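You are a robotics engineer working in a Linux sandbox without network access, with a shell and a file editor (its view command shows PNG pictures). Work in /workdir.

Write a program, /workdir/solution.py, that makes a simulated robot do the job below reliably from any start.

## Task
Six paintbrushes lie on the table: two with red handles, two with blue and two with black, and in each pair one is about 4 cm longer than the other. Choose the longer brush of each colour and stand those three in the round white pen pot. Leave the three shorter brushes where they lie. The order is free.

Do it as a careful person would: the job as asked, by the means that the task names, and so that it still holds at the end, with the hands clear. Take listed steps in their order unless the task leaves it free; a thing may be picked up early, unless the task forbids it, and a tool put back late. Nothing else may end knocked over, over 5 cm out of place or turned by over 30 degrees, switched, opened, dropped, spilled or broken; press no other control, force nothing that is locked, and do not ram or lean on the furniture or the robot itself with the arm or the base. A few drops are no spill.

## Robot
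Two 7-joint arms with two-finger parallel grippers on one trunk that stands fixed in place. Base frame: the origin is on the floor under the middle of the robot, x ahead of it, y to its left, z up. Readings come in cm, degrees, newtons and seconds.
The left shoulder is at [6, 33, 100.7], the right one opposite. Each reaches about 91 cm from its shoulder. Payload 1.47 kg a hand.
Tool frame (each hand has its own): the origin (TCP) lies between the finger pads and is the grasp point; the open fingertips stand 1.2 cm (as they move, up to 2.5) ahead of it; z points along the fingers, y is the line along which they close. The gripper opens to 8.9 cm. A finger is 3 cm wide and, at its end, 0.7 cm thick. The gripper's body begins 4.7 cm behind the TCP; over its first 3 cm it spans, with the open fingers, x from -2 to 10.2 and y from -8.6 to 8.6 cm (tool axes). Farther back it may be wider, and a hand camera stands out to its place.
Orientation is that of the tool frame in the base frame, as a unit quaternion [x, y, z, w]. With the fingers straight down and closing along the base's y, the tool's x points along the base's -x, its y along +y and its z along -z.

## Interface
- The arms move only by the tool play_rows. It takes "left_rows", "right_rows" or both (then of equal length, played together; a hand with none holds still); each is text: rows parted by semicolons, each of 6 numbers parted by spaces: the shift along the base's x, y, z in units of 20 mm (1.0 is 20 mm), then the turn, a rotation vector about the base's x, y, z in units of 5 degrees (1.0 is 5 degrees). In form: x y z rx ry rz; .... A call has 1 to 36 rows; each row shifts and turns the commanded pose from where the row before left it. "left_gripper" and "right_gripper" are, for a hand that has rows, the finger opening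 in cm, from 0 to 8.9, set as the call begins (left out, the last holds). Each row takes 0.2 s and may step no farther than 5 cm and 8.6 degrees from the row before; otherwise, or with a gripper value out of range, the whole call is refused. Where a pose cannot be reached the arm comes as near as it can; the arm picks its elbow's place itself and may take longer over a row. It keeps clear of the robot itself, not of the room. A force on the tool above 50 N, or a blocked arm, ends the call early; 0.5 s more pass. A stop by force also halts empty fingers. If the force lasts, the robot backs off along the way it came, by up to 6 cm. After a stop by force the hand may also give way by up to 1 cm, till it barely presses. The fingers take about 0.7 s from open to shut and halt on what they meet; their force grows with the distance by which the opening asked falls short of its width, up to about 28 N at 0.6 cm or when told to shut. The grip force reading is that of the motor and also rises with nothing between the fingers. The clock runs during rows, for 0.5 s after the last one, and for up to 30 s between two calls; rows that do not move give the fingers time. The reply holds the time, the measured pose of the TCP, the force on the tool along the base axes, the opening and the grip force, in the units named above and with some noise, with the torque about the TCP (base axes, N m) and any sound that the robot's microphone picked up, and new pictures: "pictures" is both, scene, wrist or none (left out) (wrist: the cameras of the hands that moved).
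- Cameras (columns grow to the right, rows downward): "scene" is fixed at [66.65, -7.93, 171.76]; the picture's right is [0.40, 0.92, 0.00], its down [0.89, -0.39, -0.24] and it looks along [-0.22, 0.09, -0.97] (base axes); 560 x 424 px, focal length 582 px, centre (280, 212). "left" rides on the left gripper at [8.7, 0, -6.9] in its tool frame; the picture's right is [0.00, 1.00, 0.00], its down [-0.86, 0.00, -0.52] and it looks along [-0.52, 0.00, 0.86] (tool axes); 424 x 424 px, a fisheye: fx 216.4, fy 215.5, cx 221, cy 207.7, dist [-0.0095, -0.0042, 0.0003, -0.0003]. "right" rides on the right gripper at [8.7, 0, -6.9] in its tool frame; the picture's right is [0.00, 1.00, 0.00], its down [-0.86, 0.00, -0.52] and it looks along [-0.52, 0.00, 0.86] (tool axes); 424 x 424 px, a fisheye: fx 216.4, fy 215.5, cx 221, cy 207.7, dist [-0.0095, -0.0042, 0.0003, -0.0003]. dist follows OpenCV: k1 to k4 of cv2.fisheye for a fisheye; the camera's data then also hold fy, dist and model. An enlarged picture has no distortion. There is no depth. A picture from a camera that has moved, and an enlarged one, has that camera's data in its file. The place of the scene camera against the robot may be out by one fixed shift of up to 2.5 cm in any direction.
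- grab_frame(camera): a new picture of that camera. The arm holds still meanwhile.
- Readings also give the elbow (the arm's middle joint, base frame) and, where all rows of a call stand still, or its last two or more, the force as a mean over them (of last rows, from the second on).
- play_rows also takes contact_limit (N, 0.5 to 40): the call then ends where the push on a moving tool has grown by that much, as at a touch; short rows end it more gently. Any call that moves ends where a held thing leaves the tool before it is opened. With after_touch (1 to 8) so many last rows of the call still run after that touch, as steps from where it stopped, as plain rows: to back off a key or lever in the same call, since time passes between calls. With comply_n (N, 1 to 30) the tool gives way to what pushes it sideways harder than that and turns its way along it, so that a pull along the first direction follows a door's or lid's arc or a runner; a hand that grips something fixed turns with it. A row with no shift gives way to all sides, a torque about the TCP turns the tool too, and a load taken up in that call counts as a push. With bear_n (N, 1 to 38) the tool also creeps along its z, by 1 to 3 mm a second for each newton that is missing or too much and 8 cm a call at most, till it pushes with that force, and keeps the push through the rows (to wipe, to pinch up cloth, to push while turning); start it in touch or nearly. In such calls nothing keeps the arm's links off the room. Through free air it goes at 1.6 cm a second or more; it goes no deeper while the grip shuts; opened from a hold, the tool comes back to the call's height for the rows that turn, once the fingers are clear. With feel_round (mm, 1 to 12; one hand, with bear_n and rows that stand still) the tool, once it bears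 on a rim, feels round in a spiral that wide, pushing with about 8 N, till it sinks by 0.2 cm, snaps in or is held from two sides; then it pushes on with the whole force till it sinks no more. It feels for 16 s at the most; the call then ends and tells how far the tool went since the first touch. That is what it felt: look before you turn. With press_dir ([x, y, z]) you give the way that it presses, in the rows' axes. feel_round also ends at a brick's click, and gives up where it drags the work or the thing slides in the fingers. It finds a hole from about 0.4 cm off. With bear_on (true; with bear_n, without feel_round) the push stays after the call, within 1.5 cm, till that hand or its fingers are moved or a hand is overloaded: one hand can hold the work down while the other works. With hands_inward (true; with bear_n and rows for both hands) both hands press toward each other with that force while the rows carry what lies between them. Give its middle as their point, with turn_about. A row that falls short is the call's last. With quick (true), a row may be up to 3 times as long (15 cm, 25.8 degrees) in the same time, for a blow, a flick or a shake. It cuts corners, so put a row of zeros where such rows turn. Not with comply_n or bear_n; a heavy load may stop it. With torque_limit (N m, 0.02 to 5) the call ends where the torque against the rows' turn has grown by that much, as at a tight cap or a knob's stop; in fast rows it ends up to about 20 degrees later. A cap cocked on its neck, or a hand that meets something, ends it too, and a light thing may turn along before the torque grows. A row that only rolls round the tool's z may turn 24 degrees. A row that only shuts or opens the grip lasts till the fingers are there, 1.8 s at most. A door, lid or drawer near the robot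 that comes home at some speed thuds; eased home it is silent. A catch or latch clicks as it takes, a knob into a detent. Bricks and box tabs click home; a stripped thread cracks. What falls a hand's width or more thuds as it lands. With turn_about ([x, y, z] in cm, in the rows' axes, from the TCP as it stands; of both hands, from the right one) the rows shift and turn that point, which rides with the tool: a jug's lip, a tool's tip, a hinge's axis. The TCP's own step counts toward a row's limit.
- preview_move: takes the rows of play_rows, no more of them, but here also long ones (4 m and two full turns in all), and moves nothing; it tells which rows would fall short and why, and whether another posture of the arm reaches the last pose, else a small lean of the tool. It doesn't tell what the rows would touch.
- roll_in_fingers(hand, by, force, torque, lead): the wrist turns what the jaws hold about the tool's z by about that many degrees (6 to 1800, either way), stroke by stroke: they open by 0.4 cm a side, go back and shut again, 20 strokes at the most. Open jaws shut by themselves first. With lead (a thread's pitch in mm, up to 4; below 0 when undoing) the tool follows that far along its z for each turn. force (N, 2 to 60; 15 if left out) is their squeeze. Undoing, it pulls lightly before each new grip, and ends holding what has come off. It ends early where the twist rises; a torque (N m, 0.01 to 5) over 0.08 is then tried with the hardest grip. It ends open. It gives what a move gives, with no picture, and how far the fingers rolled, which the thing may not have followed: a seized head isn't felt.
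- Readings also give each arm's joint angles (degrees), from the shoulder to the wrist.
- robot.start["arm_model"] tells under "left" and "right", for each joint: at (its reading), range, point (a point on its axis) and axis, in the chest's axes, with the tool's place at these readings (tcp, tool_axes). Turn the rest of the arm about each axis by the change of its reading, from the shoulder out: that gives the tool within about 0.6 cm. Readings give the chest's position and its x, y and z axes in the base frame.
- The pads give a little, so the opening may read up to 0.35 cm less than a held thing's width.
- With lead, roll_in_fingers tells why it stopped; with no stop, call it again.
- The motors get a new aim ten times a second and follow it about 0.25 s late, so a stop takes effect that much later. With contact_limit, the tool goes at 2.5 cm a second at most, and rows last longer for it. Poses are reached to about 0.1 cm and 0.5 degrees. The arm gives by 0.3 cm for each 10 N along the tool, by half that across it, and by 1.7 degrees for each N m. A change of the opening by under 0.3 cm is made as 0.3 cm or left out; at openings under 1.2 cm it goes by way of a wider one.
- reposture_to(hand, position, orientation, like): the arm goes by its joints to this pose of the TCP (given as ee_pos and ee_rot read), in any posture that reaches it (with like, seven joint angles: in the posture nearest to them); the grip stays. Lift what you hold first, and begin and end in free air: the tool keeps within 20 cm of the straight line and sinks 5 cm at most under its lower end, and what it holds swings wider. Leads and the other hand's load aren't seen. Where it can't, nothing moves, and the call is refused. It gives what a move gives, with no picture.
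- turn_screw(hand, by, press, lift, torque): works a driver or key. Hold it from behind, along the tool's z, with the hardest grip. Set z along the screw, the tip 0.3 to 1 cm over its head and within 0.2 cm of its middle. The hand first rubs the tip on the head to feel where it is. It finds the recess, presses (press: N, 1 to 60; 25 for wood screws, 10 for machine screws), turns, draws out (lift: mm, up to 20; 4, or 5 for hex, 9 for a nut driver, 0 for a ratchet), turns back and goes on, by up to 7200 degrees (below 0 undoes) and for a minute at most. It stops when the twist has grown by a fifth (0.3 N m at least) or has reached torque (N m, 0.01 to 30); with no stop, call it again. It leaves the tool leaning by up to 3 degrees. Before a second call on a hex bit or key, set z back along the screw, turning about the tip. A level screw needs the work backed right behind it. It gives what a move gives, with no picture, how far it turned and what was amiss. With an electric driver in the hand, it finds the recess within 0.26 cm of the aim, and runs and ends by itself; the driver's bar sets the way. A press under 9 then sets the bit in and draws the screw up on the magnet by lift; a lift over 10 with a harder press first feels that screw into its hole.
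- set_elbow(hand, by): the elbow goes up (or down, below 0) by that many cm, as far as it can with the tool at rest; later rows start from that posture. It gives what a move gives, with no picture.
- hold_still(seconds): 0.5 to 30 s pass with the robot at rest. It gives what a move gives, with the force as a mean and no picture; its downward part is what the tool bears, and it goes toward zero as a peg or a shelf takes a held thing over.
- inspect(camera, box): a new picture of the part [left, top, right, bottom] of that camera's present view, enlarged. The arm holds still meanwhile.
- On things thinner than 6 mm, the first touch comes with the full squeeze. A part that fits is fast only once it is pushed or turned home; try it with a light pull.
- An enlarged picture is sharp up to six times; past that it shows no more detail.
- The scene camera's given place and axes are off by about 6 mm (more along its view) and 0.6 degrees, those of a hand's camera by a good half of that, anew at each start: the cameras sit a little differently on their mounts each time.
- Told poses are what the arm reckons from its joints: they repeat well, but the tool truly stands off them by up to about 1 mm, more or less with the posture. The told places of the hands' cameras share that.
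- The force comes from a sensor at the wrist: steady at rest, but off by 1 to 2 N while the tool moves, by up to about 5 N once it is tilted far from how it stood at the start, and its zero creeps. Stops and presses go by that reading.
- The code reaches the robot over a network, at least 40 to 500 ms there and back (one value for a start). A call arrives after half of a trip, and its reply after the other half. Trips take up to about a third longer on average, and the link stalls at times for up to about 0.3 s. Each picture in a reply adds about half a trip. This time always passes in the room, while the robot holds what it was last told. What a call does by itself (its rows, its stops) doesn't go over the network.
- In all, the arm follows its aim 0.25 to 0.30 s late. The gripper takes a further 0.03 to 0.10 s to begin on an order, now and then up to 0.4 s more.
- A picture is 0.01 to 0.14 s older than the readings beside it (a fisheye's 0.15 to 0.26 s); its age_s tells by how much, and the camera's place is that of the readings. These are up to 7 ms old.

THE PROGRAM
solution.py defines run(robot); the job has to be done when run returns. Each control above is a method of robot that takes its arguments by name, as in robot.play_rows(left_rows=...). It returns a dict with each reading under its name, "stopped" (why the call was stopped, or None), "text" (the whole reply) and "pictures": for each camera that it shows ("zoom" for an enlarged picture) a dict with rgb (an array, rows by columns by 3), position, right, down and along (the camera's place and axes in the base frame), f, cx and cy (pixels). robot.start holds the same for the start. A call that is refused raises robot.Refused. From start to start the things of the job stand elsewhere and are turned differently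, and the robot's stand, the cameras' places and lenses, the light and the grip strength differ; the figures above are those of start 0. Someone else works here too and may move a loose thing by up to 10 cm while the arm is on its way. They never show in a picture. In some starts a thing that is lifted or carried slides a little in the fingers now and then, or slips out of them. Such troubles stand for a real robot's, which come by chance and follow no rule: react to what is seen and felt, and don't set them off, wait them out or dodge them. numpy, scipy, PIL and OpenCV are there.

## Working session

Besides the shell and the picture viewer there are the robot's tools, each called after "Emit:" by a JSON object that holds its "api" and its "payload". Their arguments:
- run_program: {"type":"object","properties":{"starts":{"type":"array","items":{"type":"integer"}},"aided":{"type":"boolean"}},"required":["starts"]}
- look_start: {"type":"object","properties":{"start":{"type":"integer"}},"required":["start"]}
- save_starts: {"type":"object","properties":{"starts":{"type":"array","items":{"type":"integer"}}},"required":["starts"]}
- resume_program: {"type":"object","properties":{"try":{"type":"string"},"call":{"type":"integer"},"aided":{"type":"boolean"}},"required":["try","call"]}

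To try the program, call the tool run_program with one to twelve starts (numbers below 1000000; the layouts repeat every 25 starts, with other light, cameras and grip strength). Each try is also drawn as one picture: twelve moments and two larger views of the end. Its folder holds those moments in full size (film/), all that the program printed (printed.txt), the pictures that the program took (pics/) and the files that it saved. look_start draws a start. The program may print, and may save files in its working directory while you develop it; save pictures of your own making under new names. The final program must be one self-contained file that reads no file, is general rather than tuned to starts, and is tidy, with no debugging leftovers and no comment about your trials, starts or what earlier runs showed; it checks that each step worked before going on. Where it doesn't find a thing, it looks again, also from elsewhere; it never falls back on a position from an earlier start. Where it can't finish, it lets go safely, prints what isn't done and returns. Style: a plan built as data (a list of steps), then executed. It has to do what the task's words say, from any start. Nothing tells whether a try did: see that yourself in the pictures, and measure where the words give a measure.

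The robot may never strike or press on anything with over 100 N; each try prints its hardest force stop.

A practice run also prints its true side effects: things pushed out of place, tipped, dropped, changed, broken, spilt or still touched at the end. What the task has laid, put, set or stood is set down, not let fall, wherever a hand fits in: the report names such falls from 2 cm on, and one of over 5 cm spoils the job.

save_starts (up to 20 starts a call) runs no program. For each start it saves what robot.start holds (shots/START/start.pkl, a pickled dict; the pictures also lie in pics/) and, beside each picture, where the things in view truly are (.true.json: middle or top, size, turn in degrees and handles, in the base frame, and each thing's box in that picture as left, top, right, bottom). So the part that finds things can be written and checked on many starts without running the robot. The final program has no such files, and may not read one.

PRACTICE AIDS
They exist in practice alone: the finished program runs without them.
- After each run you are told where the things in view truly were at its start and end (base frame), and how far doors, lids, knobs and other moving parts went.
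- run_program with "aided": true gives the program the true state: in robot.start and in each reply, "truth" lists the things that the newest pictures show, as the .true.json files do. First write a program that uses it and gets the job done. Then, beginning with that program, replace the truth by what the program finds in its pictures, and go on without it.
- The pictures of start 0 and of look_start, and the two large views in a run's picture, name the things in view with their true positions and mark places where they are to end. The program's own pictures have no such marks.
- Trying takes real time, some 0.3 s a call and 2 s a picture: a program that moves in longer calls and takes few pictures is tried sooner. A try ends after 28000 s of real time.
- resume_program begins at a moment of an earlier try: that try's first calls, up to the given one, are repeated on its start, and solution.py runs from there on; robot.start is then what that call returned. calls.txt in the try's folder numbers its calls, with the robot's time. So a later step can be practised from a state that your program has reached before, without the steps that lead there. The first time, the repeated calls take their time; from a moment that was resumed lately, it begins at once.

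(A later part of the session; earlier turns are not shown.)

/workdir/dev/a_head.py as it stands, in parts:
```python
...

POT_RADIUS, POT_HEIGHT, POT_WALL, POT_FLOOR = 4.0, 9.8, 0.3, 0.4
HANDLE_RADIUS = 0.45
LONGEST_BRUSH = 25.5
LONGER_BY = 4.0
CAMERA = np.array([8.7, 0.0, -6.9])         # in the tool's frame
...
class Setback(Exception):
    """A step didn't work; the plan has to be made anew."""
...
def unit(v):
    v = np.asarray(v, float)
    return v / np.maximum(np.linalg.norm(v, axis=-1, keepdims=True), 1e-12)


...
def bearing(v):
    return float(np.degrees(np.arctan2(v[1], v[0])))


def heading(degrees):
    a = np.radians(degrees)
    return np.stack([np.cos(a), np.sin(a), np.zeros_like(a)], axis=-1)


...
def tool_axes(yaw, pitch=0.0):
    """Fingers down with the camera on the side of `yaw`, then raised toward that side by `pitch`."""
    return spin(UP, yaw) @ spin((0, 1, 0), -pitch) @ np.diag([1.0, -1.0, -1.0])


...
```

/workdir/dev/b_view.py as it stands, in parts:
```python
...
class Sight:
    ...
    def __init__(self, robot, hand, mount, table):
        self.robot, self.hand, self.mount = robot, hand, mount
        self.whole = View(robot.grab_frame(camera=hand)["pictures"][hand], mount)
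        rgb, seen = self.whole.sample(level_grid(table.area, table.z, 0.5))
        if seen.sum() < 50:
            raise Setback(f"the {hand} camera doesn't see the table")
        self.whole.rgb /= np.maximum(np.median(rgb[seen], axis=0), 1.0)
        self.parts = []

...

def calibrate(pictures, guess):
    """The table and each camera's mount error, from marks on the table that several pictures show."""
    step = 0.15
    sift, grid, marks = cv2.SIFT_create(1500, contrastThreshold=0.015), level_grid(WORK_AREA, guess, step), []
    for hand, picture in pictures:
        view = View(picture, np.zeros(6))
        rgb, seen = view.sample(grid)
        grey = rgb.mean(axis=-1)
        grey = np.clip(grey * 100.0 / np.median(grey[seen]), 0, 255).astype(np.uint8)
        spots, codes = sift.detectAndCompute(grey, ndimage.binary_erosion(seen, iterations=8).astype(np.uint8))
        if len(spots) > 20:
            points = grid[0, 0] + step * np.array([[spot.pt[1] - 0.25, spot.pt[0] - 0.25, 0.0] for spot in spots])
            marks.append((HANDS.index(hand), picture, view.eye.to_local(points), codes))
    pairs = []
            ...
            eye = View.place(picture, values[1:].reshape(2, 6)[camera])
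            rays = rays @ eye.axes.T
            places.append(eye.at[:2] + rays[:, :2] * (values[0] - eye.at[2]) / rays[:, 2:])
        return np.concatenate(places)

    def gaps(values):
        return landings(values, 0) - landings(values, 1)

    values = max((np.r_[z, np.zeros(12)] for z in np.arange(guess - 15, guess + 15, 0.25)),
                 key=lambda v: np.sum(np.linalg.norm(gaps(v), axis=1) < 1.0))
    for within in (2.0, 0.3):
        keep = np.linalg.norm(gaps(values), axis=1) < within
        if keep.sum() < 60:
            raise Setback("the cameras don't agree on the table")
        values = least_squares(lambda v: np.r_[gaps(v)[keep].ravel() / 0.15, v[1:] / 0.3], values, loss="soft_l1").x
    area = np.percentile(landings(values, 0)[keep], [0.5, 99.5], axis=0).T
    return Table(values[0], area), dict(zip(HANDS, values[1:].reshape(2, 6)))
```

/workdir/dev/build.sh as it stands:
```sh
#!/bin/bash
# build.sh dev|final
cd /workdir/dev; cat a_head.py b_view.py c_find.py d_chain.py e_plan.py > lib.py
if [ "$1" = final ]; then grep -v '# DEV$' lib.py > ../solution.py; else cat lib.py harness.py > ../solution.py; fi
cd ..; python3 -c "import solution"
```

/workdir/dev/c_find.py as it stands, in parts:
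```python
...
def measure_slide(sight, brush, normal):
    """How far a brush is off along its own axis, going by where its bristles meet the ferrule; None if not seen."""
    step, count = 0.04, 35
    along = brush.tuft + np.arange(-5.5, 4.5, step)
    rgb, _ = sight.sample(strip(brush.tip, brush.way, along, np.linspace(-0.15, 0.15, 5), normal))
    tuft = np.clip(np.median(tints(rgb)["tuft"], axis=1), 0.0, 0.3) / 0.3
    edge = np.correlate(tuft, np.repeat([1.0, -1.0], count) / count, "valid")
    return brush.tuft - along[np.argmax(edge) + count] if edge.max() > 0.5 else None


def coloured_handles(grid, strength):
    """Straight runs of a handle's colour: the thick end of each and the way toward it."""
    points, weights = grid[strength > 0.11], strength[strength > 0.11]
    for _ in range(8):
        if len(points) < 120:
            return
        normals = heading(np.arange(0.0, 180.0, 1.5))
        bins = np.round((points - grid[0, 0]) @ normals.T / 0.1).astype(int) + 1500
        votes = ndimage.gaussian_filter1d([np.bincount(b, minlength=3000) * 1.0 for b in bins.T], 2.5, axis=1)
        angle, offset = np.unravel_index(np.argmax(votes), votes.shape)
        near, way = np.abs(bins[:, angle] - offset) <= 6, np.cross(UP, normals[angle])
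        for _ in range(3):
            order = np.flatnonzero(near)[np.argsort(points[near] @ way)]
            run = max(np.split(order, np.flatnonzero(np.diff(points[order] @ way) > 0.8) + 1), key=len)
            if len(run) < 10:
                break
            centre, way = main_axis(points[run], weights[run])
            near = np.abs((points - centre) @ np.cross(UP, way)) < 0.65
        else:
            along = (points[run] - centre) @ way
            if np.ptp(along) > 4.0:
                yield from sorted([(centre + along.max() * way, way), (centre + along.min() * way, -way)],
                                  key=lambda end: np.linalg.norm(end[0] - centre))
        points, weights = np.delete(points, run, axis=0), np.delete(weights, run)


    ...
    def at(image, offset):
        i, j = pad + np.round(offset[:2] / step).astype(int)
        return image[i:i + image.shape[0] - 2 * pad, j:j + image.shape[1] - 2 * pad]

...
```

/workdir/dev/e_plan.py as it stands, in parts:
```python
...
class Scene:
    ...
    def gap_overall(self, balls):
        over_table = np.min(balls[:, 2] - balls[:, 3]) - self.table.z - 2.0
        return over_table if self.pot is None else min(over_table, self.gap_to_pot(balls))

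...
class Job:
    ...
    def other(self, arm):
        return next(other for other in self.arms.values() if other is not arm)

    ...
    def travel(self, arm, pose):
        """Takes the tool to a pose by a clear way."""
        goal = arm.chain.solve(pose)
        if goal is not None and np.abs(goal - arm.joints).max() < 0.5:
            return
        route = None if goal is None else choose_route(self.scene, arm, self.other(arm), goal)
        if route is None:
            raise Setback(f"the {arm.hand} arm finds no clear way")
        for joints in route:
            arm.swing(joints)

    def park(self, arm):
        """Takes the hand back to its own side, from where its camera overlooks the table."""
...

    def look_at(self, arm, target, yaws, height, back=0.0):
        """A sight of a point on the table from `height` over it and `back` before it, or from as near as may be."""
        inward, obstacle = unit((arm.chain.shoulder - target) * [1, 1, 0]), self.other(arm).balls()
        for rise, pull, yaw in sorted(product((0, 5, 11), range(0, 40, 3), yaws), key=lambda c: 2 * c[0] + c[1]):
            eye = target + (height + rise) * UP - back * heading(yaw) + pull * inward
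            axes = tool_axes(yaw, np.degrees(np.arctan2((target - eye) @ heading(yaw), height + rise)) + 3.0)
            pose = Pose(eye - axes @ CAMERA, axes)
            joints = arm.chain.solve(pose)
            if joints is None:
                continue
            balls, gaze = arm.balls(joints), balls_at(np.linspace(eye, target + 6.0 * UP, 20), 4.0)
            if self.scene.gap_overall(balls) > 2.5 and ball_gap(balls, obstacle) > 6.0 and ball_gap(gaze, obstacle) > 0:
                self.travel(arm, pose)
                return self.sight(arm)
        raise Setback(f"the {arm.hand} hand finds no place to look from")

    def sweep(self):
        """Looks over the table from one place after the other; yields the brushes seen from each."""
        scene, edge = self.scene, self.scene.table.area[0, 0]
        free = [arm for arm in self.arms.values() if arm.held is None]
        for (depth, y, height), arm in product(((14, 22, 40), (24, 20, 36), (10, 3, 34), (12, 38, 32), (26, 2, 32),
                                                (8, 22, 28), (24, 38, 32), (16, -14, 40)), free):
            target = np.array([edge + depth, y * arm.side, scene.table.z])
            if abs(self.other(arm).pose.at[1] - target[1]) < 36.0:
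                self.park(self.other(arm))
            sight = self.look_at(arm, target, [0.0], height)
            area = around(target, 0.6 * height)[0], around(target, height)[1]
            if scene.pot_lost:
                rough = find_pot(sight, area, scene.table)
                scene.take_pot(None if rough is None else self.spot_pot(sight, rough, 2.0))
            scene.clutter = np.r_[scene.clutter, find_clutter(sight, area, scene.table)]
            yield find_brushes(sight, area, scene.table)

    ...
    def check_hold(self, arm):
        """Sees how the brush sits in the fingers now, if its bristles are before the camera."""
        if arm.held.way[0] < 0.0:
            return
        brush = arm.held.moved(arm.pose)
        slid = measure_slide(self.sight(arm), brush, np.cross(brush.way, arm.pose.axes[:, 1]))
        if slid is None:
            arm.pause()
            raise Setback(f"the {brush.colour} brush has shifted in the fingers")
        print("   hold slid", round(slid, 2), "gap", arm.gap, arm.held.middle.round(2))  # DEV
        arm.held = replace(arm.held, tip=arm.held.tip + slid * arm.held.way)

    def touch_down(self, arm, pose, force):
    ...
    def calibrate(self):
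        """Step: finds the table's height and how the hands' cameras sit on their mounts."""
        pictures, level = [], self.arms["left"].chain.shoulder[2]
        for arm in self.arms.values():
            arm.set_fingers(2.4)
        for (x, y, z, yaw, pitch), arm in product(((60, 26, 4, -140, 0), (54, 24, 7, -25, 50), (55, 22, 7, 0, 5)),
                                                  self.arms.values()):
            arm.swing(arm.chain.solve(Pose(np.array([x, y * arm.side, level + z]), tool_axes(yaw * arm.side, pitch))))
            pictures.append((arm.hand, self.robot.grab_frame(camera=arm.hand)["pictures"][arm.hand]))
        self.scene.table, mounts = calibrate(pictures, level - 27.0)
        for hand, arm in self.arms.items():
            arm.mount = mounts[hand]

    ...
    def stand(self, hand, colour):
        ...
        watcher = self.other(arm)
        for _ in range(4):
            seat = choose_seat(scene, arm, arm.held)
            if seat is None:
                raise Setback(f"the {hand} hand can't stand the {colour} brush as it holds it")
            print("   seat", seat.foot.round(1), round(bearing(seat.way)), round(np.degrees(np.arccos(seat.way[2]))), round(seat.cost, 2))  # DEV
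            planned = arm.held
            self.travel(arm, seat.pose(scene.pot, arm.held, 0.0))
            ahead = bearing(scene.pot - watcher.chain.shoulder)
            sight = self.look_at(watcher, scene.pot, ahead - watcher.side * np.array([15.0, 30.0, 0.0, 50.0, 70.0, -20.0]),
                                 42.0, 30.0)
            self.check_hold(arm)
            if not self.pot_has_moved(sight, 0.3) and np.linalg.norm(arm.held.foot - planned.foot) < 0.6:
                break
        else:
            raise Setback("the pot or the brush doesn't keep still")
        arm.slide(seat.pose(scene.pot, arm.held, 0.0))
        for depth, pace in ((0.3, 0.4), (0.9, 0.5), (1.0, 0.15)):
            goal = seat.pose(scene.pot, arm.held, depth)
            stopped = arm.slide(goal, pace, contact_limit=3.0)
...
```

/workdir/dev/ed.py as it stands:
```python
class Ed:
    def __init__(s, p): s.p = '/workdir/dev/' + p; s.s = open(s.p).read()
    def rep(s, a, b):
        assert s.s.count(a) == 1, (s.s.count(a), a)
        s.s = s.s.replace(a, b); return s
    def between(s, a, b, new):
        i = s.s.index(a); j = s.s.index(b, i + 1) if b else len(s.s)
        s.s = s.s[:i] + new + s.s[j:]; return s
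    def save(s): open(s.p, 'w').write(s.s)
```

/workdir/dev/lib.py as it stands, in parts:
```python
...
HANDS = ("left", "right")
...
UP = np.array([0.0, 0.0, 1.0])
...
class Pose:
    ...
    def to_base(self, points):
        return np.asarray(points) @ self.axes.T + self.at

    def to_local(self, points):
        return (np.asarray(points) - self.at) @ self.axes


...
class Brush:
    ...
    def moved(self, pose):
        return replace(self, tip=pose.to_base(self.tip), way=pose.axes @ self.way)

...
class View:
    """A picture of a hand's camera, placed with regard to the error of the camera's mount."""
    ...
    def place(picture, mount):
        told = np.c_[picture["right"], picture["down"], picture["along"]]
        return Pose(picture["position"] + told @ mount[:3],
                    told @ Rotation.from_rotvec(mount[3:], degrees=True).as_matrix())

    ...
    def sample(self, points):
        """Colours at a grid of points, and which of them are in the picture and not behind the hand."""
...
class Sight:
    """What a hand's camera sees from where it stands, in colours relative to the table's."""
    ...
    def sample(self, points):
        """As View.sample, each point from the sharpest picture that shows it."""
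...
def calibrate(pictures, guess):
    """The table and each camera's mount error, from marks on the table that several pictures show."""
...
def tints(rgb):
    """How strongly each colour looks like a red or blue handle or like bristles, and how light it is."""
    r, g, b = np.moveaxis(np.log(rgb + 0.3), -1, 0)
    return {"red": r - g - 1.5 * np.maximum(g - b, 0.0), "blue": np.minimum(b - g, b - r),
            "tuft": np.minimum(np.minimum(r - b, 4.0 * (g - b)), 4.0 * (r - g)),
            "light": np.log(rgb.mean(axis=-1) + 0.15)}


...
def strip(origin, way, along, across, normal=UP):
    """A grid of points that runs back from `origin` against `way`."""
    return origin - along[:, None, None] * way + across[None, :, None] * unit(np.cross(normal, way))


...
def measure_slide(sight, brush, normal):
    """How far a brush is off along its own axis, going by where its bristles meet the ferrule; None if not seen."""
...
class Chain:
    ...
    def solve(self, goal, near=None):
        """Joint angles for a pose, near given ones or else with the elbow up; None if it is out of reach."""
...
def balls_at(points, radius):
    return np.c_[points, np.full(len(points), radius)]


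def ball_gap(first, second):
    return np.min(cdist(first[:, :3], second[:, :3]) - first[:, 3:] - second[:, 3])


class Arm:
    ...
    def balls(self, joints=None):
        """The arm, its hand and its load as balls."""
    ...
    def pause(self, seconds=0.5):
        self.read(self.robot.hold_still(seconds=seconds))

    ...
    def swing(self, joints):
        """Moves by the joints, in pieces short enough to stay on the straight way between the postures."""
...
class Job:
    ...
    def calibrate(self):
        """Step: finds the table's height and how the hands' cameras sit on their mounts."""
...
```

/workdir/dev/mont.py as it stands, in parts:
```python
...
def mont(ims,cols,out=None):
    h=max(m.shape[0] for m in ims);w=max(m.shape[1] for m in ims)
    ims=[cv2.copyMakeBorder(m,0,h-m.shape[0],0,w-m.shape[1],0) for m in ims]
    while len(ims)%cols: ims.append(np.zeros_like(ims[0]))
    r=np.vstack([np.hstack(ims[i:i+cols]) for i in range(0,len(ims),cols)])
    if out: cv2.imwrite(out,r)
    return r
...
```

View /tmp/m.png

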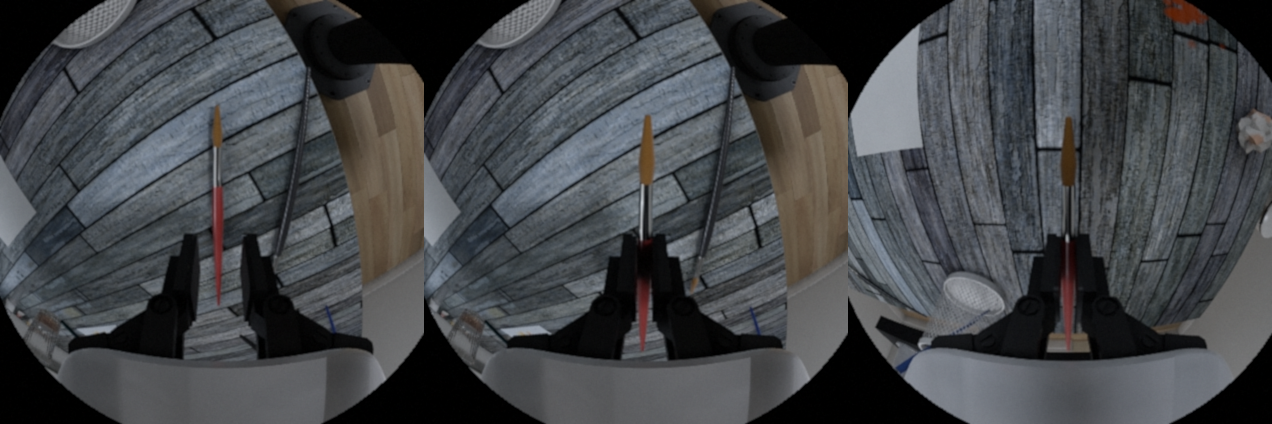

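```bash
cd /workdir/dev && cat off.py && python3 - <<'EOF'
import json,cv2,numpy as np
from lib import *
for n in ('364','395'):
    f='/workdir/runs/010_start4/pics/%s_right'%n
    rgb=cv2.imread(f+'.png')[...,::-1].astype(np.float32)
    m=np.median(rgb[40:200,100:280].reshape(-1,3),axis=0); print(m)
    t=tints(rgb/m)['tuft']
    print(np.median(t[110:235:5,218:226],axis=1).round(2))
EOF
```

```text
import sys,pickle,time,glob,os; sys.path.insert(0,'/workdir/dev')
os.system('cd /workdir/dev; cat a_head.py b_view.py c_find.py d_chain.py e_plan.py > lib.py')
from lib import *
import lib
from mont import mont
np.set_printoptions(precision=2,suppress=True,linewidth=200)
class Off(Sight):
    def __init__(s,d):
        s.parts=[]
        for lens,gain in d['views']:
            v=View(lens,d['mount']); v.rgb*=gain
            if lens.get('model')=='fisheye': s.whole=v
            else: s.parts.append(v)
    def enlarge(s,*a,**k): pass
def truths(d):
    out=[]
    for t in d:
        if 'brush' in t['name'] and t['centre'][0]<86:
            long=t['name']=='art brush'; e=heading(t['yaw'] if long else 90.); L=22.5 if long else 18.4
            out.append(Brush(t['name'],np.array(t['centre'])+e*L/2,e,L,0))
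    return out
[ 96. 102. 109.]
[-0.08  0.15  0.58  0.68  0.72  0.75  0.78  0.76  0.78  0.77  0.77  0.75
  0.73  0.72  0.7   0.24  0.05  0.04  0.05  0.03  0.02  0.    0.   -0.01
  0.  ]
[68. 72. 77.]
[-0.05  0.04  0.56  0.67  0.78  0.8   0.83  0.84  0.85  0.83  0.84  0.83
  0.81  0.78  0.78  0.47  0.06  0.07  0.06  0.07  0.06  0.04  0.05  0.04
  0.03]
```

```bash
cd /workdir/dev && grep -B14 "shifted in" ../runs/010_start4/log.txt | cut -c1-130 | sed 's/      //'; python3 - <<'EOF'
import json,cv2,numpy as np
from lib import *
def pic(f):
    j=json.load(open(f+'.json')); j={k:(np.array(v) if isinstance(v,list) else v) for k,v in j.items()}; j['rgb']=cv2.imread(f+'.png')[...,::-1]; return j
import glob
fs=sorted(glob.glob('/workdir/runs/010_start4/pics/*[tt].json'))[2:8]
table,m=calibrate([(f.split('_')[-1][:-5],pic(f[:-5])) for f in fs],73.7); print(table,m)
class R:
    def grab_frame(s,camera): return {'pictures':{camera:pic('/workdir/runs/010_start4/pics/364_right')}}
s=Sight(R(),'right',m['right'],table)
print(np.median(s.whole.rgb[40:200,100:280].reshape(-1,3),axis=0))
EOF
```

```text
   seen red [59.26  8.07 76.48] -120.3 22.2 2.88
   pot [ 57.26 -15.4   76.13] left
. 210.6 play_r r [59.74, 13.08, 99.0] 2.41 [-0.4, -0.1, 0.3] [41, 48, -4, 45, 6, 79, 158]  
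. 212.1 repost r [57.51, 5.03, 84.64] 2.41 [-0.5, -0.1, 0.2] [39, 40, -4, 80, 3, 60, 155]  
   tuft shift [ 0.04  0.03 -0.  ] cost 0.0
. 215.1 play_r r [57.51, 5.03, 80.03] 2.41 [-0.6, 0.0, 0.2] [39, 44, -4, 82, 4, 55, 155]  
   tuft shift [-0.05  0.   -0.  ] cost 0.0
. 216.4 play_r r [57.51, 5.05, 79.3] 2.41 [-0.4, -0.1, 0.2] [39, 44, -4, 82, 4, 54, 155]  
. 219.9 play_r r [57.49, 5.09, 78.52] 2.41 [-0.4, -0.3, 0.7] [40, 45, -4, 82, 3, 53, 155] stopped in row 15 (right hand): th
   touch [ 0.    0.02 -0.11]
. 221.8 play_r r [57.49, 5.09, 78.52] 0.92 [-0.2, -0.2, 0.2] [40, 45, -4, 82, 3, 53, 155]  
. 224.0 play_r r [57.51, 5.08, 84.55] 0.92 [-0.5, 0.2, -0.4] [40, 40, -5, 79, 3, 60, 155]  
    T [59.4, 8.2, 82.5] -121.0 2 [82.0, 83.0] inhand [-3.7, -0.0, 2.0] [1.0, 0.01, -0.03]
. 225.3 hold_s r [57.5, 5.08, 84.51] 0.92 [-0.5, 0.1, 0.0] [40, 41, -5, 80, 3, 60, 155]  
setback: the red brush has shifted in the fingers
Table(z=np.float64(76.13450158941822), area=array([[ 47.25594631,  88.33663058],
       [-42.75911592,  43.45696938]])) {'left': array([ 0.11339641,  0.16416121,  0.0599628 ,  0.1635376 , -0.26854679,
        0.45587318]), 'right': array([ 0.20647721, -0.28475009,  0.27775621, -0.15459876, -0.12258472,
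       -0.08433858])}
[1.2211449 1.2094768 1.2020074]
```

```bash
cd /workdir/dev && cat >> off.py <<'EOF'
import json
def pic(f):
    j=json.load(open(f+'.json')); j={k:(np.array(v) if isinstance(v,list) else v) for k,v in j.items()}; j['rgb']=cv2.imread(f+'.png')[...,::-1]; return j
def recal(d):
    fs=sorted(glob.glob(d+'/pics/*[tt].json'))[2:8]
    return calibrate([(f.split('_')[-1][:-5],pic(f[:-5])) for f in fs],73.7)
class R:
    def __init__(s,f): s.f=f
    def grab_frame(s,camera): return {'pictures':{camera:pic(s.f)}}
EOF
python3 - <<'EOF'
from off import *
d='/workdir/runs/010_start4'; table,m=recal(d)
s=Sight(R(d+'/pics/364_right'),'right',m['right'],table)
p=s.whole.lens; y=p['right']; z=np.array([0,0,-1.]); x=np.cross(y,z)
pose=Pose(np.array([57.51,5.08,84.55]),np.c_[x,y,z]); print(pose.to_local(p['position']))
b=Brush('red',np.array([7.6,0,2.05]),np.array([1.,0,0]),22.5,2.88).moved(pose)
al=2.88+np.arange(-4,3,.4)
rgb,seen=s.sample(strip(b.tip,b.way,al,np.linspace(-.6,.6,9),np.cross(b.way,y)))
print(np.c_[al,tints(rgb)['tuft'],seen[:,4]]); print(measure_slide(s,b,np.cross(b.way,y)))
EOF
```

```text
[ 8.52  0.08 -7.01]
[[-1.12 -0.08 -0.11 -0.07 -0.06 -0.1  -0.16 -0.22 -0.07 -0.14  1.  ]
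 [-0.72 -0.02 -0.25 -0.07 -0.04 -0.05 -0.04 -0.03 -0.07 -0.12  1.  ]
 [-0.32 -0.09 -0.13 -0.11 -0.13 -0.11 -0.06 -0.06 -0.07 -0.11  1.  ]
 [ 0.08 -0.12 -0.13 -0.1  -0.12 -0.18 -0.07  0.58  0.57 -0.04  1.  ]
 [ 0.48 -0.12 -0.16 -0.15 -0.1  -0.14  0.05  0.78  0.74  0.04  1.  ]
 [ 0.88 -0.13 -0.1  -0.08 -0.05 -0.09  0.27  0.84  0.82  0.33  1.  ]
 [ 1.28 -0.08 -0.09 -0.05 -0.2   0.06  0.57  0.83  0.83  0.34  1.  ]
 [ 1.68  0.04  0.04  0.05  0.06  0.14  0.7   0.84  0.84  0.52  1.  ]
 [ 2.08  0.04  0.03  0.02 -0.02  0.22  0.73  0.81  0.8   0.56  1.  ]
 [ 2.48 -0.02  0.01  0.05  0.05  0.15  0.66  0.8   0.76  0.38  1.  ]
 [ 2.88  0.03  0.02  0.02 -0.    0.06  0.49  0.72  0.65  0.26  1.  ]
 [ 3.28  0.03 -0.03 -0.03 -0.07 -0.11  0.09  0.02  0.08  0.05  1.  ]
 [ 3.68  0.02 -0.04 -0.02  0.   -0.01  0.09 -0.08  0.09  0.02  1.  ]
 [ 4.08 -0.03 -0.05 -0.02 -0.02 -0.05  0.08 -0.08  0.09  0.02  1.  ]
 [ 4.48 -0.03 -0.   -0.01  0.01 -0.04  0.07  0.    0.08 -0.02  1.  ]
 [ 4.88  0.    0.    0.    0.    0.    0.    0.    0.    0.    0.  ]
 [ 5.28  0.    0.    0.    0.    0.    0.    0.    0.    0.    0.  ]
 [ 5.68  0.    0.    0.    0.    0.    0.    0.    0.    0.    0.  ]]
-0.020000000000004903
```

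```bash
cd /workdir/dev && cat > /tmp/t.py <<'EOF'
import sys; sys.path.insert(0,'/workdir/dev')
from off import *
ims=[]
for d in sorted(glob.glob('/workdir/runs/010_*'))+['/workdir/runs/008_start0']:
    st=pickle.load(open('/workdir/shots/%s/start.pkl'%d.split('start')[-1],'rb'))
    table,m=recal(d)
    for hand in HANDS:
        tool0=Pose(np.array(st[hand+'_ee_pos']),Rotation.from_quat(st[hand+'_ee_rot']).as_matrix())
        eye0=View.place({k:np.array(v) if isinstance(v,list) else v for k,v in st['pictures'][hand].items()},np.zeros(6))
        across=np.arange(-3.2,3.21,0.02)
        grid=eye0.to_local(tool0.to_base(strip(np.array([1.5,0,2.0]),UP,np.arange(0,1.5,0.02),across,(-1,0,0))))
        L=[]
        for f in sorted(glob.glob(d+'/pics/*_%s.json'%hand))[1:4]:
            v=View(pic(f[:-5]),np.zeros(6)); g=v.sample(v.eye.to_base(grid))[0].mean(axis=-1); L.append(g/g.mean())
        g=np.mean(L,axis=0); ims.append(np.dstack([np.clip(g*100,0,255).astype(np.uint8)]*3))
        slope=ndimage.gaussian_filter1d(np.log(g+0.1),3,axis=1,order=1)
        sc=-sum(np.convolve(r,r,'same') for r in slope); k=np.abs(across)<1.6
        y0=across[k][np.argmax(sc[k])]/2
        P=tool0.to_base([1.5,0,1.2]); e1=View.place({k:np.array(v) if isinstance(v,list) else v for k,v in st['pictures'][hand].items()},m[hand])
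        cal=tool0.to_local(eye0.to_base(e1.to_local(P)))[1]
        # held tuft
        T=[]
        for f in sorted(glob.glob(d+'/pics/*_%s.json'%hand))[4:]:
            v=View(pic(f[:-5]),np.zeros(6))
            gr=eye0.to_local(tool0.to_base(strip(np.array([6.0,0,2.05]),np.array([1.,0,0]),np.arange(0,.6,0.05),across[110:-110],UP)))
            t=tints(v.sample(v.eye.to_base(gr))[0]/np.median(v.rgb[40:200,100:340].reshape(-1,3),axis=0))['tuft'].min(axis=0)>0.4
            if 30<t.sum()<50: T.append(across[110:-110][t].mean())
        print(d[-7:],hand,'fingers %.2f'%y0,'bundle %.2f'%cal,'tuft',np.round(np.median(T),2) if T else None,len(T))
mont(ims,4,'/tmp/m.png')
EOF
python3 /tmp/t.py
```

```text
_start1 left fingers -0.09 bundle -0.08 tuft None 0
_start1 right fingers 0.03 bundle 0.09 tuft None 0
_start2 left fingers 0.55 bundle 0.56 tuft None 0
_start2 right fingers -0.45 bundle -0.35 tuft None 0
_start3 left fingers 0.15 bundle 0.14 tuft None 0
_start3 right fingers 0.12 bundle 0.11 tuft None 0
_start4 left fingers 0.06 bundle -0.05 tuft None 0
_start4 right fingers 0.12 bundle -0.19 tuft None 0
_start5 left fingers -0.03 bundle -0.06 tuft None 0
_start5 right fingers -0.11 bundle -0.08 tuft None 0
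_start6 left fingers -0.02 bundle -0.16 tuft None 0
_start6 right fingers 0.01 bundle -0.11 tuft None 0
_start0 left fingers -0.05 bundle -0.09 tuft None 0
_start0 right fingers -0.18 bundle -0.21 tuft -0.24 7
```

View /tmp/m.png

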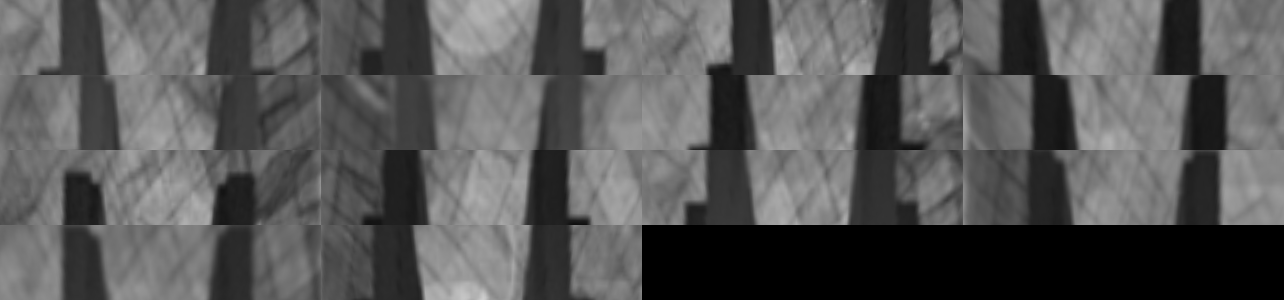

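```bash
cd /workdir/dev && python3 - <<'EOF'
from ed import Ed
e=Ed('b_view.py')
e.rep('''        if seen.sum() < 50:
            raise Setback(f"the {hand} camera doesn't see the table")
        self.whole.rgb /= np.maximum(np.median(rgb[seen], axis=0), 1.0)
''','''        grey = rgb[seen] if seen.sum() > 1000 else self.whole.rgb[100:-100, 100:-100].reshape(-1, 3)
        self.whole.rgb /= np.maximum(np.median(grey, axis=0), 1.0)
''')
e.rep('''def calibrate(pictures, guess):
    """The table and each camera's mount error, from marks on the table that several pictures show."""
''','''def between_fingers(shots):
    """A point midway between the fingertips, in the camera's axes: where its pictures mirror themselves."""
    across = np.arange(-3.2, 3.21, 0.02)
    grid = strip(np.array([1.5, 0.0, 2.0]), UP, np.arange(0.0, 1.5, 0.05), across, (-1, 0, 0))
    grey = 0.0
    for picture, tool in shots:
        view = View(picture, np.zeros(6))
        rgb, _ = view.sample(tool.to_base(grid))
        grey += rgb.mean(axis=-1) / rgb.mean() / len(shots)
    slopes = ndimage.gaussian_filter1d(np.log(grey + 0.1), 3.0, axis=1, order=1)
    mirrored = -sum(np.convolve(slope, slope, "same") for slope in slopes) * (np.abs(across) < 2.0)
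    return view.eye.to_local(tool.to_base([1.5, across[np.argmax(mirrored)] / 2, 1.2]))


def calibrate(shots, guess):
    """The table and each camera's mount error, from each hand's pictures and the tool's poses at them."""
''')
e.rep('''    for hand, picture in pictures:
        view''','''    for hand, picture in [(hand, picture) for hand in HANDS for picture, _ in shots[hand]]:
        view''')
e.rep('''    values = max((np.r_[z''','''    def misfit(values):
        aside = [tool.to_local(View.place(picture, mount).to_base(middle))[1]
                 for (picture, tool, middle), mount in zip(fingers, values[1:].reshape(2, 6))]
        return np.r_[gaps(values)[keep].ravel() / 0.15, np.divide(aside, 0.01), values[1:] / 0.3]

    fingers = [(*shots[hand][0], between_fingers(shots[hand])) for hand in HANDS]
    values = max((np.r_[z''')
e.rep('''least_squares(lambda v: np.r_[gaps(v)[keep].ravel() / 0.15, v[1:] / 0.3], values, loss="soft_l1").x''','''least_squares(misfit, values, loss="soft_l1").x''').save()

e=Ed('c_find.py')
e.between('''    rgb, _ = sight.sample(strip(brush.tip, brush.way, along, np.lin''','\n\ndef coloured_handles','''    rgb, _ = sight.sample(strip(brush.tip, brush.way, along, np.arange(-0.4, 0.41, step), normal))
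    tuft = ndimage.uniform_filter1d(np.clip(tints(rgb)["tuft"], 0.0, 0.4) / 0.4, 7, axis=1)
    edge = np.max([np.correlate(line, np.repeat([1.0, -1.0], count) / count) for line in tuft.T], axis=0)
    return brush.tuft - along[np.argmax(edge) + count] if edge.max() > 0.4 else None
''').save()

e=Ed('e_plan.py')
e.rep('''        pictures, level = [], self''','''        shots, level = {hand: [] for hand in HANDS}, self''')
e.rep('''            pictures.append((arm.hand, self.robot.grab_frame(camera=arm.hand)["pictures"][arm.hand]))
        self.scene.table, mounts = calibrate(pictures, level - 27.0)
''','''            arm.pause()
            shots[arm.hand].append((self.robot.grab_frame(camera=arm.hand)["pictures"][arm.hand], arm.pose))
        self.scene.table, mounts = calibrate(shots, level - 27.0)
        print("   table", round(self.scene.table.z, 2), self.scene.table.area.round().tolist())  # DEV
''')
e.rep('''        for joints in route:
            arm.swing(joints)
''','''        for joints in route:
            arm.swing(joints)
        arm.pause()
''')
e.between('    def look_at(','    def sweep(','''    def look_at(self, arm, target, yaws, height, back=0.0):
        """A sight of a point on the table from `height` over it and `back` before it, or from as near as may be."""
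        inward, obstacle = unit((arm.chain.shoulder - target) * [1, 1, 0]), self.other(arm).balls()
        for rise, pull, yaw in sorted(product((0, 5, -5, 11), range(0, 40, 3), yaws),
                                      key=lambda choice: 2 * abs(choice[0]) + choice[1] + 20 * (choice[0] < 0)):
            eye = target + (height + rise) * UP - back * heading(yaw) + pull * inward
            axes = tool_axes(yaw, np.degrees(np.arctan2((target - eye) @ heading(yaw), height + rise)) + 3.0)
            pose, gaze = Pose(eye - axes @ CAMERA, axes), balls_at(np.linspace(eye, target + 5.0 * UP, 20), 3.0)
            joints = arm.chain.solve(pose) if pose.at[0] > NEAREST and ball_gap(gaze, obstacle) > 0.0 else None
            if joints is None:
                continue
            if self.scene.gap_overall(arm.balls(joints)) > 2.5 and ball_gap(arm.balls(joints), obstacle) > 6.0:
                self.travel(arm, pose)
                return self.sight(arm)
        raise Setback(f"the {arm.hand} hand finds no place to look from")

''')
e.rep('''            ahead = bearing(scene.pot - watcher.chain.shoulder)
            sight = self.look_at(watcher, scene.pot, ahead - watcher.side * np.array([15.0, 30.0, 0.0, 50.0, 70.0, -20.0]),
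                                 42.0, 30.0)
''','''            sight = self.look_at(watcher, scene.pot, -watcher.side * np.array([70.0, 85.0, 55.0, 100.0]), 42.0, 30.0)
''').save()
e=Ed('a_head.py')
e.rep('''robot

POT_RADIUS''','''robot
NEAREST = 33.0                              # the hands stay this far ahead of the trunk

POT_RADIUS''').save()
EOF
./build.sh dev
```

```text
(no output)
```

Emit:
{"api": "run_program", "payload": {"starts": [3,4,5,6,7,8,9,10,11,12,13,14], "aided": true}}

```text
start 3: the program ran to its end; ended at 419 s after 379 calls; force stops 0; side effects: none; picture: runs/011_start3/film.png
truly, at the start (base frame, cm): art brush middle [58.3, -6.2, 76.5], turned -100.0 degrees; pen pot middle [64.6, -34.6, 80.9], turned -24.0 degrees; art brush middle [70.9, 9.1, 76.5], turned 91.0 degrees; art brush middle [53.7, 3.1, 76.5], turned -92.0 degrees
truly, at the end (base frame, cm): art brush middle [67.5, -34.7, 85.7], turned -5.0 degrees; pen pot middle [64.6, -34.6, 80.9], turned -24.0 degrees; art brush middle [67.5, -33.9, 85.8], turned 0.0 degrees; art brush middle [67.4, -35.6, 85.7], turned -10.0 degrees; blue paintbrush middle [53.0, 31.8, 76.3], turned 0.0 degrees; red paintbrush middle [60.0, 31.8, 76.4], turned 0.0 degrees
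truly, parts that move: spray button slides from 0 (shut) to 5 (open) mm: -0 at the start, -0 to -0 on the way, -0 at the end
setback: the red brush has moved | setback: the red brush isn't where it was | done: the three longer brushes stand in the pot | cpu 46

start 4: the program ran to its end; ended at 484 s after 591 calls; force stops 0; side effects: none; picture: runs/011_start4/film.png
truly, at the start (base frame, cm): art brush middle [71.7, 11.2, 76.5], turned -61.0 degrees; pen pot middle [57.2, -15.1, 80.9], turned 153.0 degrees; art brush middle [61.0, 15.0, 76.5], turned -90.0 degrees; art brush middle [52.8, 8.3, 76.5], turned 58.0 degrees
truly, at the end (base frame, cm): art brush middle [60.2, -14.9, 85.7], turned 4.0 degrees; pen pot middle [57.2, -15.1, 80.9], turned 153.0 degrees; art brush middle [60.1, -15.7, 85.7], turned -1.0 degrees; art brush middle [59.9, -13.5, 86.0], turned 17.0 degrees; blue paintbrush middle [53.0, 36.8, 76.3], turned 0.0 degrees; red paintbrush middle [60.0, 36.8, 76.4], turned 0.0 degrees
setback: the blue brush has slipped out of the fingers | setback: the red brush has moved | setback: the red brush isn't where it was | done: the three longer brushes stand in the pot | cpu 101

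start 5: the program ran to its end; ended at 271 s after 272 calls; force stops 0; side effects: none; picture: runs/011_start5/film.png
truly, at the start (base frame, cm): art brush middle [66.1, -5.9, 76.5], turned -169.0 degrees; pen pot middle [71.2, -23.1, 80.9], turned -169.0 degrees; art brush middle [66.0, 10.0, 76.5], turned -90.0 degrees; art brush middle [58.3, 9.2, 76.5], turned 118.0 degrees; blue paintbrush middle [58.0, 31.8, 76.3], turned 0.0 degrees
truly, at the end (base frame, cm): art brush middle [74.0, -22.2, 85.7], turned 10.0 degrees; pen pot middle [71.2, -23.1, 80.9], turned -169.0 degrees; art brush middle [74.1, -23.0, 85.7], turned 5.0 degrees; art brush middle [74.1, -23.9, 85.8], turned -1.0 degrees; blue paintbrush middle [58.0, 31.8, 76.3], turned 0.0 degrees
truly, parts that move: spray button slides from 0 (shut) to 5 (open) mm: -0 at the start, -0 to -0 on the way, -0 at the end
setback: the red brush has moved | done: the three longer brushes stand in the pot | cpu 19

start 6: the program ran to its end; ended at 400 s after 283 calls; force stops 0; side effects: none; picture: runs/011_start6/film.png
truly, at the start (base frame, cm): art brush middle [70.2, 12.0, 76.5], turned 99.0 degrees; pen pot middle [65.7, -30.1, 80.9], turned 56.0 degrees; art brush middle [66.0, 15.0, 76.5], turned -90.0 degrees; art brush middle [57.3, 14.5, 76.5], turned -79.0 degrees
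truly, at the end (base frame, cm): art brush middle [68.4, -28.8, 85.7], turned 11.0 degrees; pen pot middle [65.7, -30.1, 80.9], turned 56.0 degrees; art brush middle [68.7, -30.5, 85.7], turned 0.0 degrees; art brush middle [68.6, -29.6, 85.7], turned 6.0 degrees; blue paintbrush middle [58.0, 36.8, 76.3], turned 0.0 degrees
truly, parts that move: spray button slides from 0 (shut) to 5 (open) mm: -0 at the start, -0 to -0 on the way, -0 at the end
done: the three longer brushes stand in the pot | cpu 25

start 7: the program ran to its end; ended at 354 s after 401 calls; force stops 0; side effects: none; picture: runs/011_start7/film.png
truly, at the start (base frame, cm): art brush middle [71.5, 9.0, 76.5], turned 93.0 degrees; pen pot middle [64.1, -25.9, 80.9], turned -111.0 degrees; art brush middle [66.6, 7.7, 76.5], turned 96.0 degrees; art brush middle [56.2, 3.9, 76.5], turned 72.0 degrees; blue paintbrush middle [53.0, 31.8, 76.3], turned 0.0 degrees
truly, at the end (base frame, cm): art brush middle [66.8, -24.7, 85.8], turned 14.0 degrees; pen pot middle [64.1, -25.9, 80.9], turned -111.0 degrees; art brush middle [67.1, -26.2, 85.7], turned 2.0 degrees; art brush middle [67.0, -25.5, 85.7], turned 8.0 degrees; blue paintbrush middle [53.0, 31.8, 76.3], turned 0.0 degrees; red paintbrush middle [60.0, 31.8, 76.4], turned 0.0 degrees
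truly, parts that move: spray button slides from 0 (shut) to 5 (open) mm: -0 at the start, -0 to -0 on the way, -0 at the end
setback: the red brush has moved | setback: the red brush isn't where it was | done: the three longer brushes stand in the pot | cpu 32

start 8: the program ran to its end; ended at 353 s after 347 calls; force stops 0; side effects: none; picture: runs/011_start8/film.png
truly, at the start (base frame, cm): art brush middle [74.8, 12.9, 76.5], turned -91.0 degrees; pen pot middle [74.0, -20.8, 80.9], turned -115.0 degrees; art brush middle [67.9, 15.8, 76.5], turned 88.0 degrees; art brush middle [60.4, 3.2, 76.5], turned 105.0 degrees
truly, at the end (base frame, cm): art brush middle [77.0, -20.7, 85.8], turned 14.0 degrees; pen pot middle [74.0, -20.8, 80.9], turned -115.0 degrees; art brush middle [76.5, -19.0, 85.7], turned 22.0 degrees; art brush middle [76.8, -19.9, 85.7], turned 19.0 degrees; blue paintbrush middle [58.0, 36.8, 76.3], turned 0.0 degrees
truly, parts that move: spray button slides from 0 (shut) to 5 (open) mm: -0 at the start, -0 to -0 on the way, -0 at the end
setback: the red brush has moved | setback: the red brush isn't where it was | done: the three longer brushes stand in the pot | cpu 67

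start 9: the program ran to its end; ended at 296 s after 315 calls; force stops 0; side effects: none; picture: runs/011_start9/film.png
truly, at the start (base frame, cm): art brush middle [76.2, 24.4, 76.5], turned -26.0 degrees; pen pot middle [66.1, -26.6, 80.9], turned -70.0 degrees; art brush middle [61.6, 17.1, 76.5], turned 97.0 degrees; art brush middle [62.7, 0.2, 76.5], turned -165.0 degrees
truly, at the end (base frame, cm): art brush middle [69.4, -27.0, 85.7], turned 0.0 degrees; pen pot middle [66.5, -26.6, 80.9], turned -71.0 degrees; art brush middle [69.2, -25.3, 85.8], turned 8.0 degrees; art brush middle [69.4, -26.1, 85.7], turned 5.0 degrees; blue paintbrush middle [58.0, 41.8, 76.3], turned 0.0 degrees
truly, parts that move: spray button slides from 0 (shut) to 5 (open) mm: -0 at the start, -0 to -0 on the way, -0 at the end
setback: the red brush has slipped out of the fingers | done: the three longer brushes stand in the pot | cpu 39

start 10: the program ran to its end; ended at 322 s after 258 calls; force stops 0; side effects: none; picture: runs/011_start10/film.png
truly, at the start (base frame, cm): art brush middle [71.7, 9.7, 76.5], turned 62.0 degrees; pen pot middle [66.9, -8.3, 80.9], turned 121.0 degrees; art brush middle [61.0, 10.0, 76.5], turned -90.0 degrees; art brush middle [55.0, 4.7, 76.5], turned -96.0 degrees
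truly, at the end (base frame, cm): art brush middle [69.9, -8.3, 85.7], turned 16.0 degrees; pen pot middle [66.9, -8.3, 80.9], turned 121.0 degrees; art brush middle [69.4, -6.6, 85.7], turned 26.0 degrees; art brush middle [69.7, -7.5, 85.7], turned 21.0 degrees; blue paintbrush middle [53.0, 31.8, 76.3], turned 0.0 degrees; red paintbrush middle [60.0, 31.8, 76.4], turned 0.0 degrees
truly, parts that move: spray button slides from 0 (shut) to 5 (open) mm: -0 at the start, -0 to -0 on the way, -0 at the end
done: the three longer brushes stand in the pot | cpu 19

start 11: the program ran to its end; ended at 383 s after 292 calls; force stops 0; side effects: none; picture: runs/011_start11/film.png
truly, at the start (base frame, cm): art brush middle [47.8, 14.9, 76.5], turned 90.0 degrees; pen pot middle [58.4, -13.2, 80.9], turned -149.0 degrees; art brush middle [73.0, 13.7, 76.5], turned -140.0 degrees; art brush middle [54.0, 10.0, 76.5], turned -90.0 degrees; blue paintbrush middle [53.0, 31.8, 76.3], turned 0.0 degrees; red paintbrush middle [60.0, 31.8, 76.4], turned 0.0 degrees; black paintbrush middle [67.0, 31.8, 76.5], turned 0.0 degrees
truly, at the end (base frame, cm): art brush middle [61.1, -10.7, 85.8], turned 29.0 degrees; pen pot middle [58.9, -12.7, 80.9], turned -148.0 degrees; art brush middle [61.9, -12.6, 85.7], turned 17.0 degrees; art brush middle [61.6, -11.5, 85.7], turned 24.0 degrees; blue paintbrush middle [53.0, 31.8, 76.3], turned 0.0 degrees; red paintbrush middle [60.0, 31.8, 76.4], turned 0.0 degrees
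truly, parts that move: spray button slides from 0 (shut) to 5 (open) mm: -0 at the start, -0 to -0 on the way, -0 at the end
done: the three longer brushes stand in the pot | cpu 21

start 12: the program ran to its end; ended at 412 s after 408 calls; force stops 0; side effects: art brush was dropped, not set down; picture: runs/011_start12/film.png
truly, at the start (base frame, cm): art brush middle [70.9, 3.6, 76.5], turned 120.0 degrees; pen pot middle [67.3, -33.4, 80.9], turned -169.0 degrees; art brush middle [61.0, 10.0, 76.5], turned -90.0 degrees; art brush middle [54.5, -7.7, 76.5], turned -73.0 degrees; blue paintbrush middle [53.0, 31.8, 76.3], turned 0.0 degrees
truly, at the end (base frame, cm): art brush middle [83.9, -28.0, 76.3], turned -93.0 degrees; pen pot middle [67.5, -33.7, 80.9], turned -166.0 degrees; art brush middle [70.4, -34.5, 85.7], turned -4.0 degrees; art brush middle [70.4, -33.4, 85.7], turned 4.0 degrees; blue paintbrush middle [53.0, 31.8, 76.3], turned 0.0 degrees; red paintbrush middle [60.0, 31.8, 76.4], turned 0.0 degrees
truly, parts that move: spray button slides from 0 (shut) to 5 (open) mm: -0 at the start, -0 to -0 on the way, -0 at the end
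setback: the red brush has moved | setback: the red brush isn't where it was | setback: the red brush has slipped out of the fingers | not done: the longer red brush doesn't stand in the pot | cpu 56

start 13: the program ran to its end; ended at 348 s after 390 calls; force stops 0; side effects: none; picture: runs/011_start13/film.png
truly, at the start (base frame, cm): art brush middle [72.7, 5.6, 76.5], turned -109.0 degrees; pen pot middle [56.7, -19.9, 80.9], turned -116.0 degrees; art brush middle [58.0, 8.1, 76.5], turned 75.0 degrees; art brush middle [51.4, 5.6, 76.5], turned -96.0 degrees; blue paintbrush middle [53.0, 31.8, 76.3], turned 0.0 degrees
truly, at the end (base frame, cm): art brush middle [59.6, -20.5, 85.8], turned 3.0 degrees; pen pot middle [56.7, -19.9, 80.9], turned -116.0 degrees; art brush middle [59.4, -18.9, 85.7], turned 12.0 degrees; art brush middle [59.7, -19.7, 85.7], turned 7.0 degrees; blue paintbrush middle [53.0, 31.8, 76.3], turned 0.0 degrees; red paintbrush middle [60.0, 31.8, 76.4], turned 0.0 degrees
truly, parts that move: spray button slides from 0 (shut) to 5 (open) mm: -0 at the start, -0 to -0 on the way, -0 at the end
setback: the black brush has moved | setback: the black brush isn't where it was | setback: the red brush has slipped out of the fingers | done: the three longer brushes stand in the pot | cpu 30

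start 14: the program ran to its end; ended at 286 s after 261 calls; force stops 0; side effects: none; picture: runs/011_start14/film.png
truly, at the start (base frame, cm): art brush middle [73.0, 20.0, 76.5], turned -90.0 degrees; pen pot middle [64.6, -10.1, 80.9], turned 17.0 degrees; art brush middle [58.3, 15.9, 76.5], turned -67.0 degrees; art brush middle [62.5, 2.2, 76.5], turned -174.0 degrees
truly, at the end (base frame, cm): art brush middle [67.6, -10.1, 85.8], turned 19.0 degrees; pen pot middle [64.6, -10.1, 80.9], turned 17.0 degrees; art brush middle [67.1, -8.5, 85.7], turned 24.0 degrees; art brush middle [67.4, -9.2, 85.7], turned 19.0 degrees; blue paintbrush middle [58.0, 41.8, 76.3], turned 0.0 degrees
truly, parts that move: spray button slides from 0 (shut) to 5 (open) mm: -0 at the start, -0 to -0 on the way, -0 at the end
setback: the red brush has slipped out of the fingers | done: the three longer brushes stand in the pot | cpu 28
```

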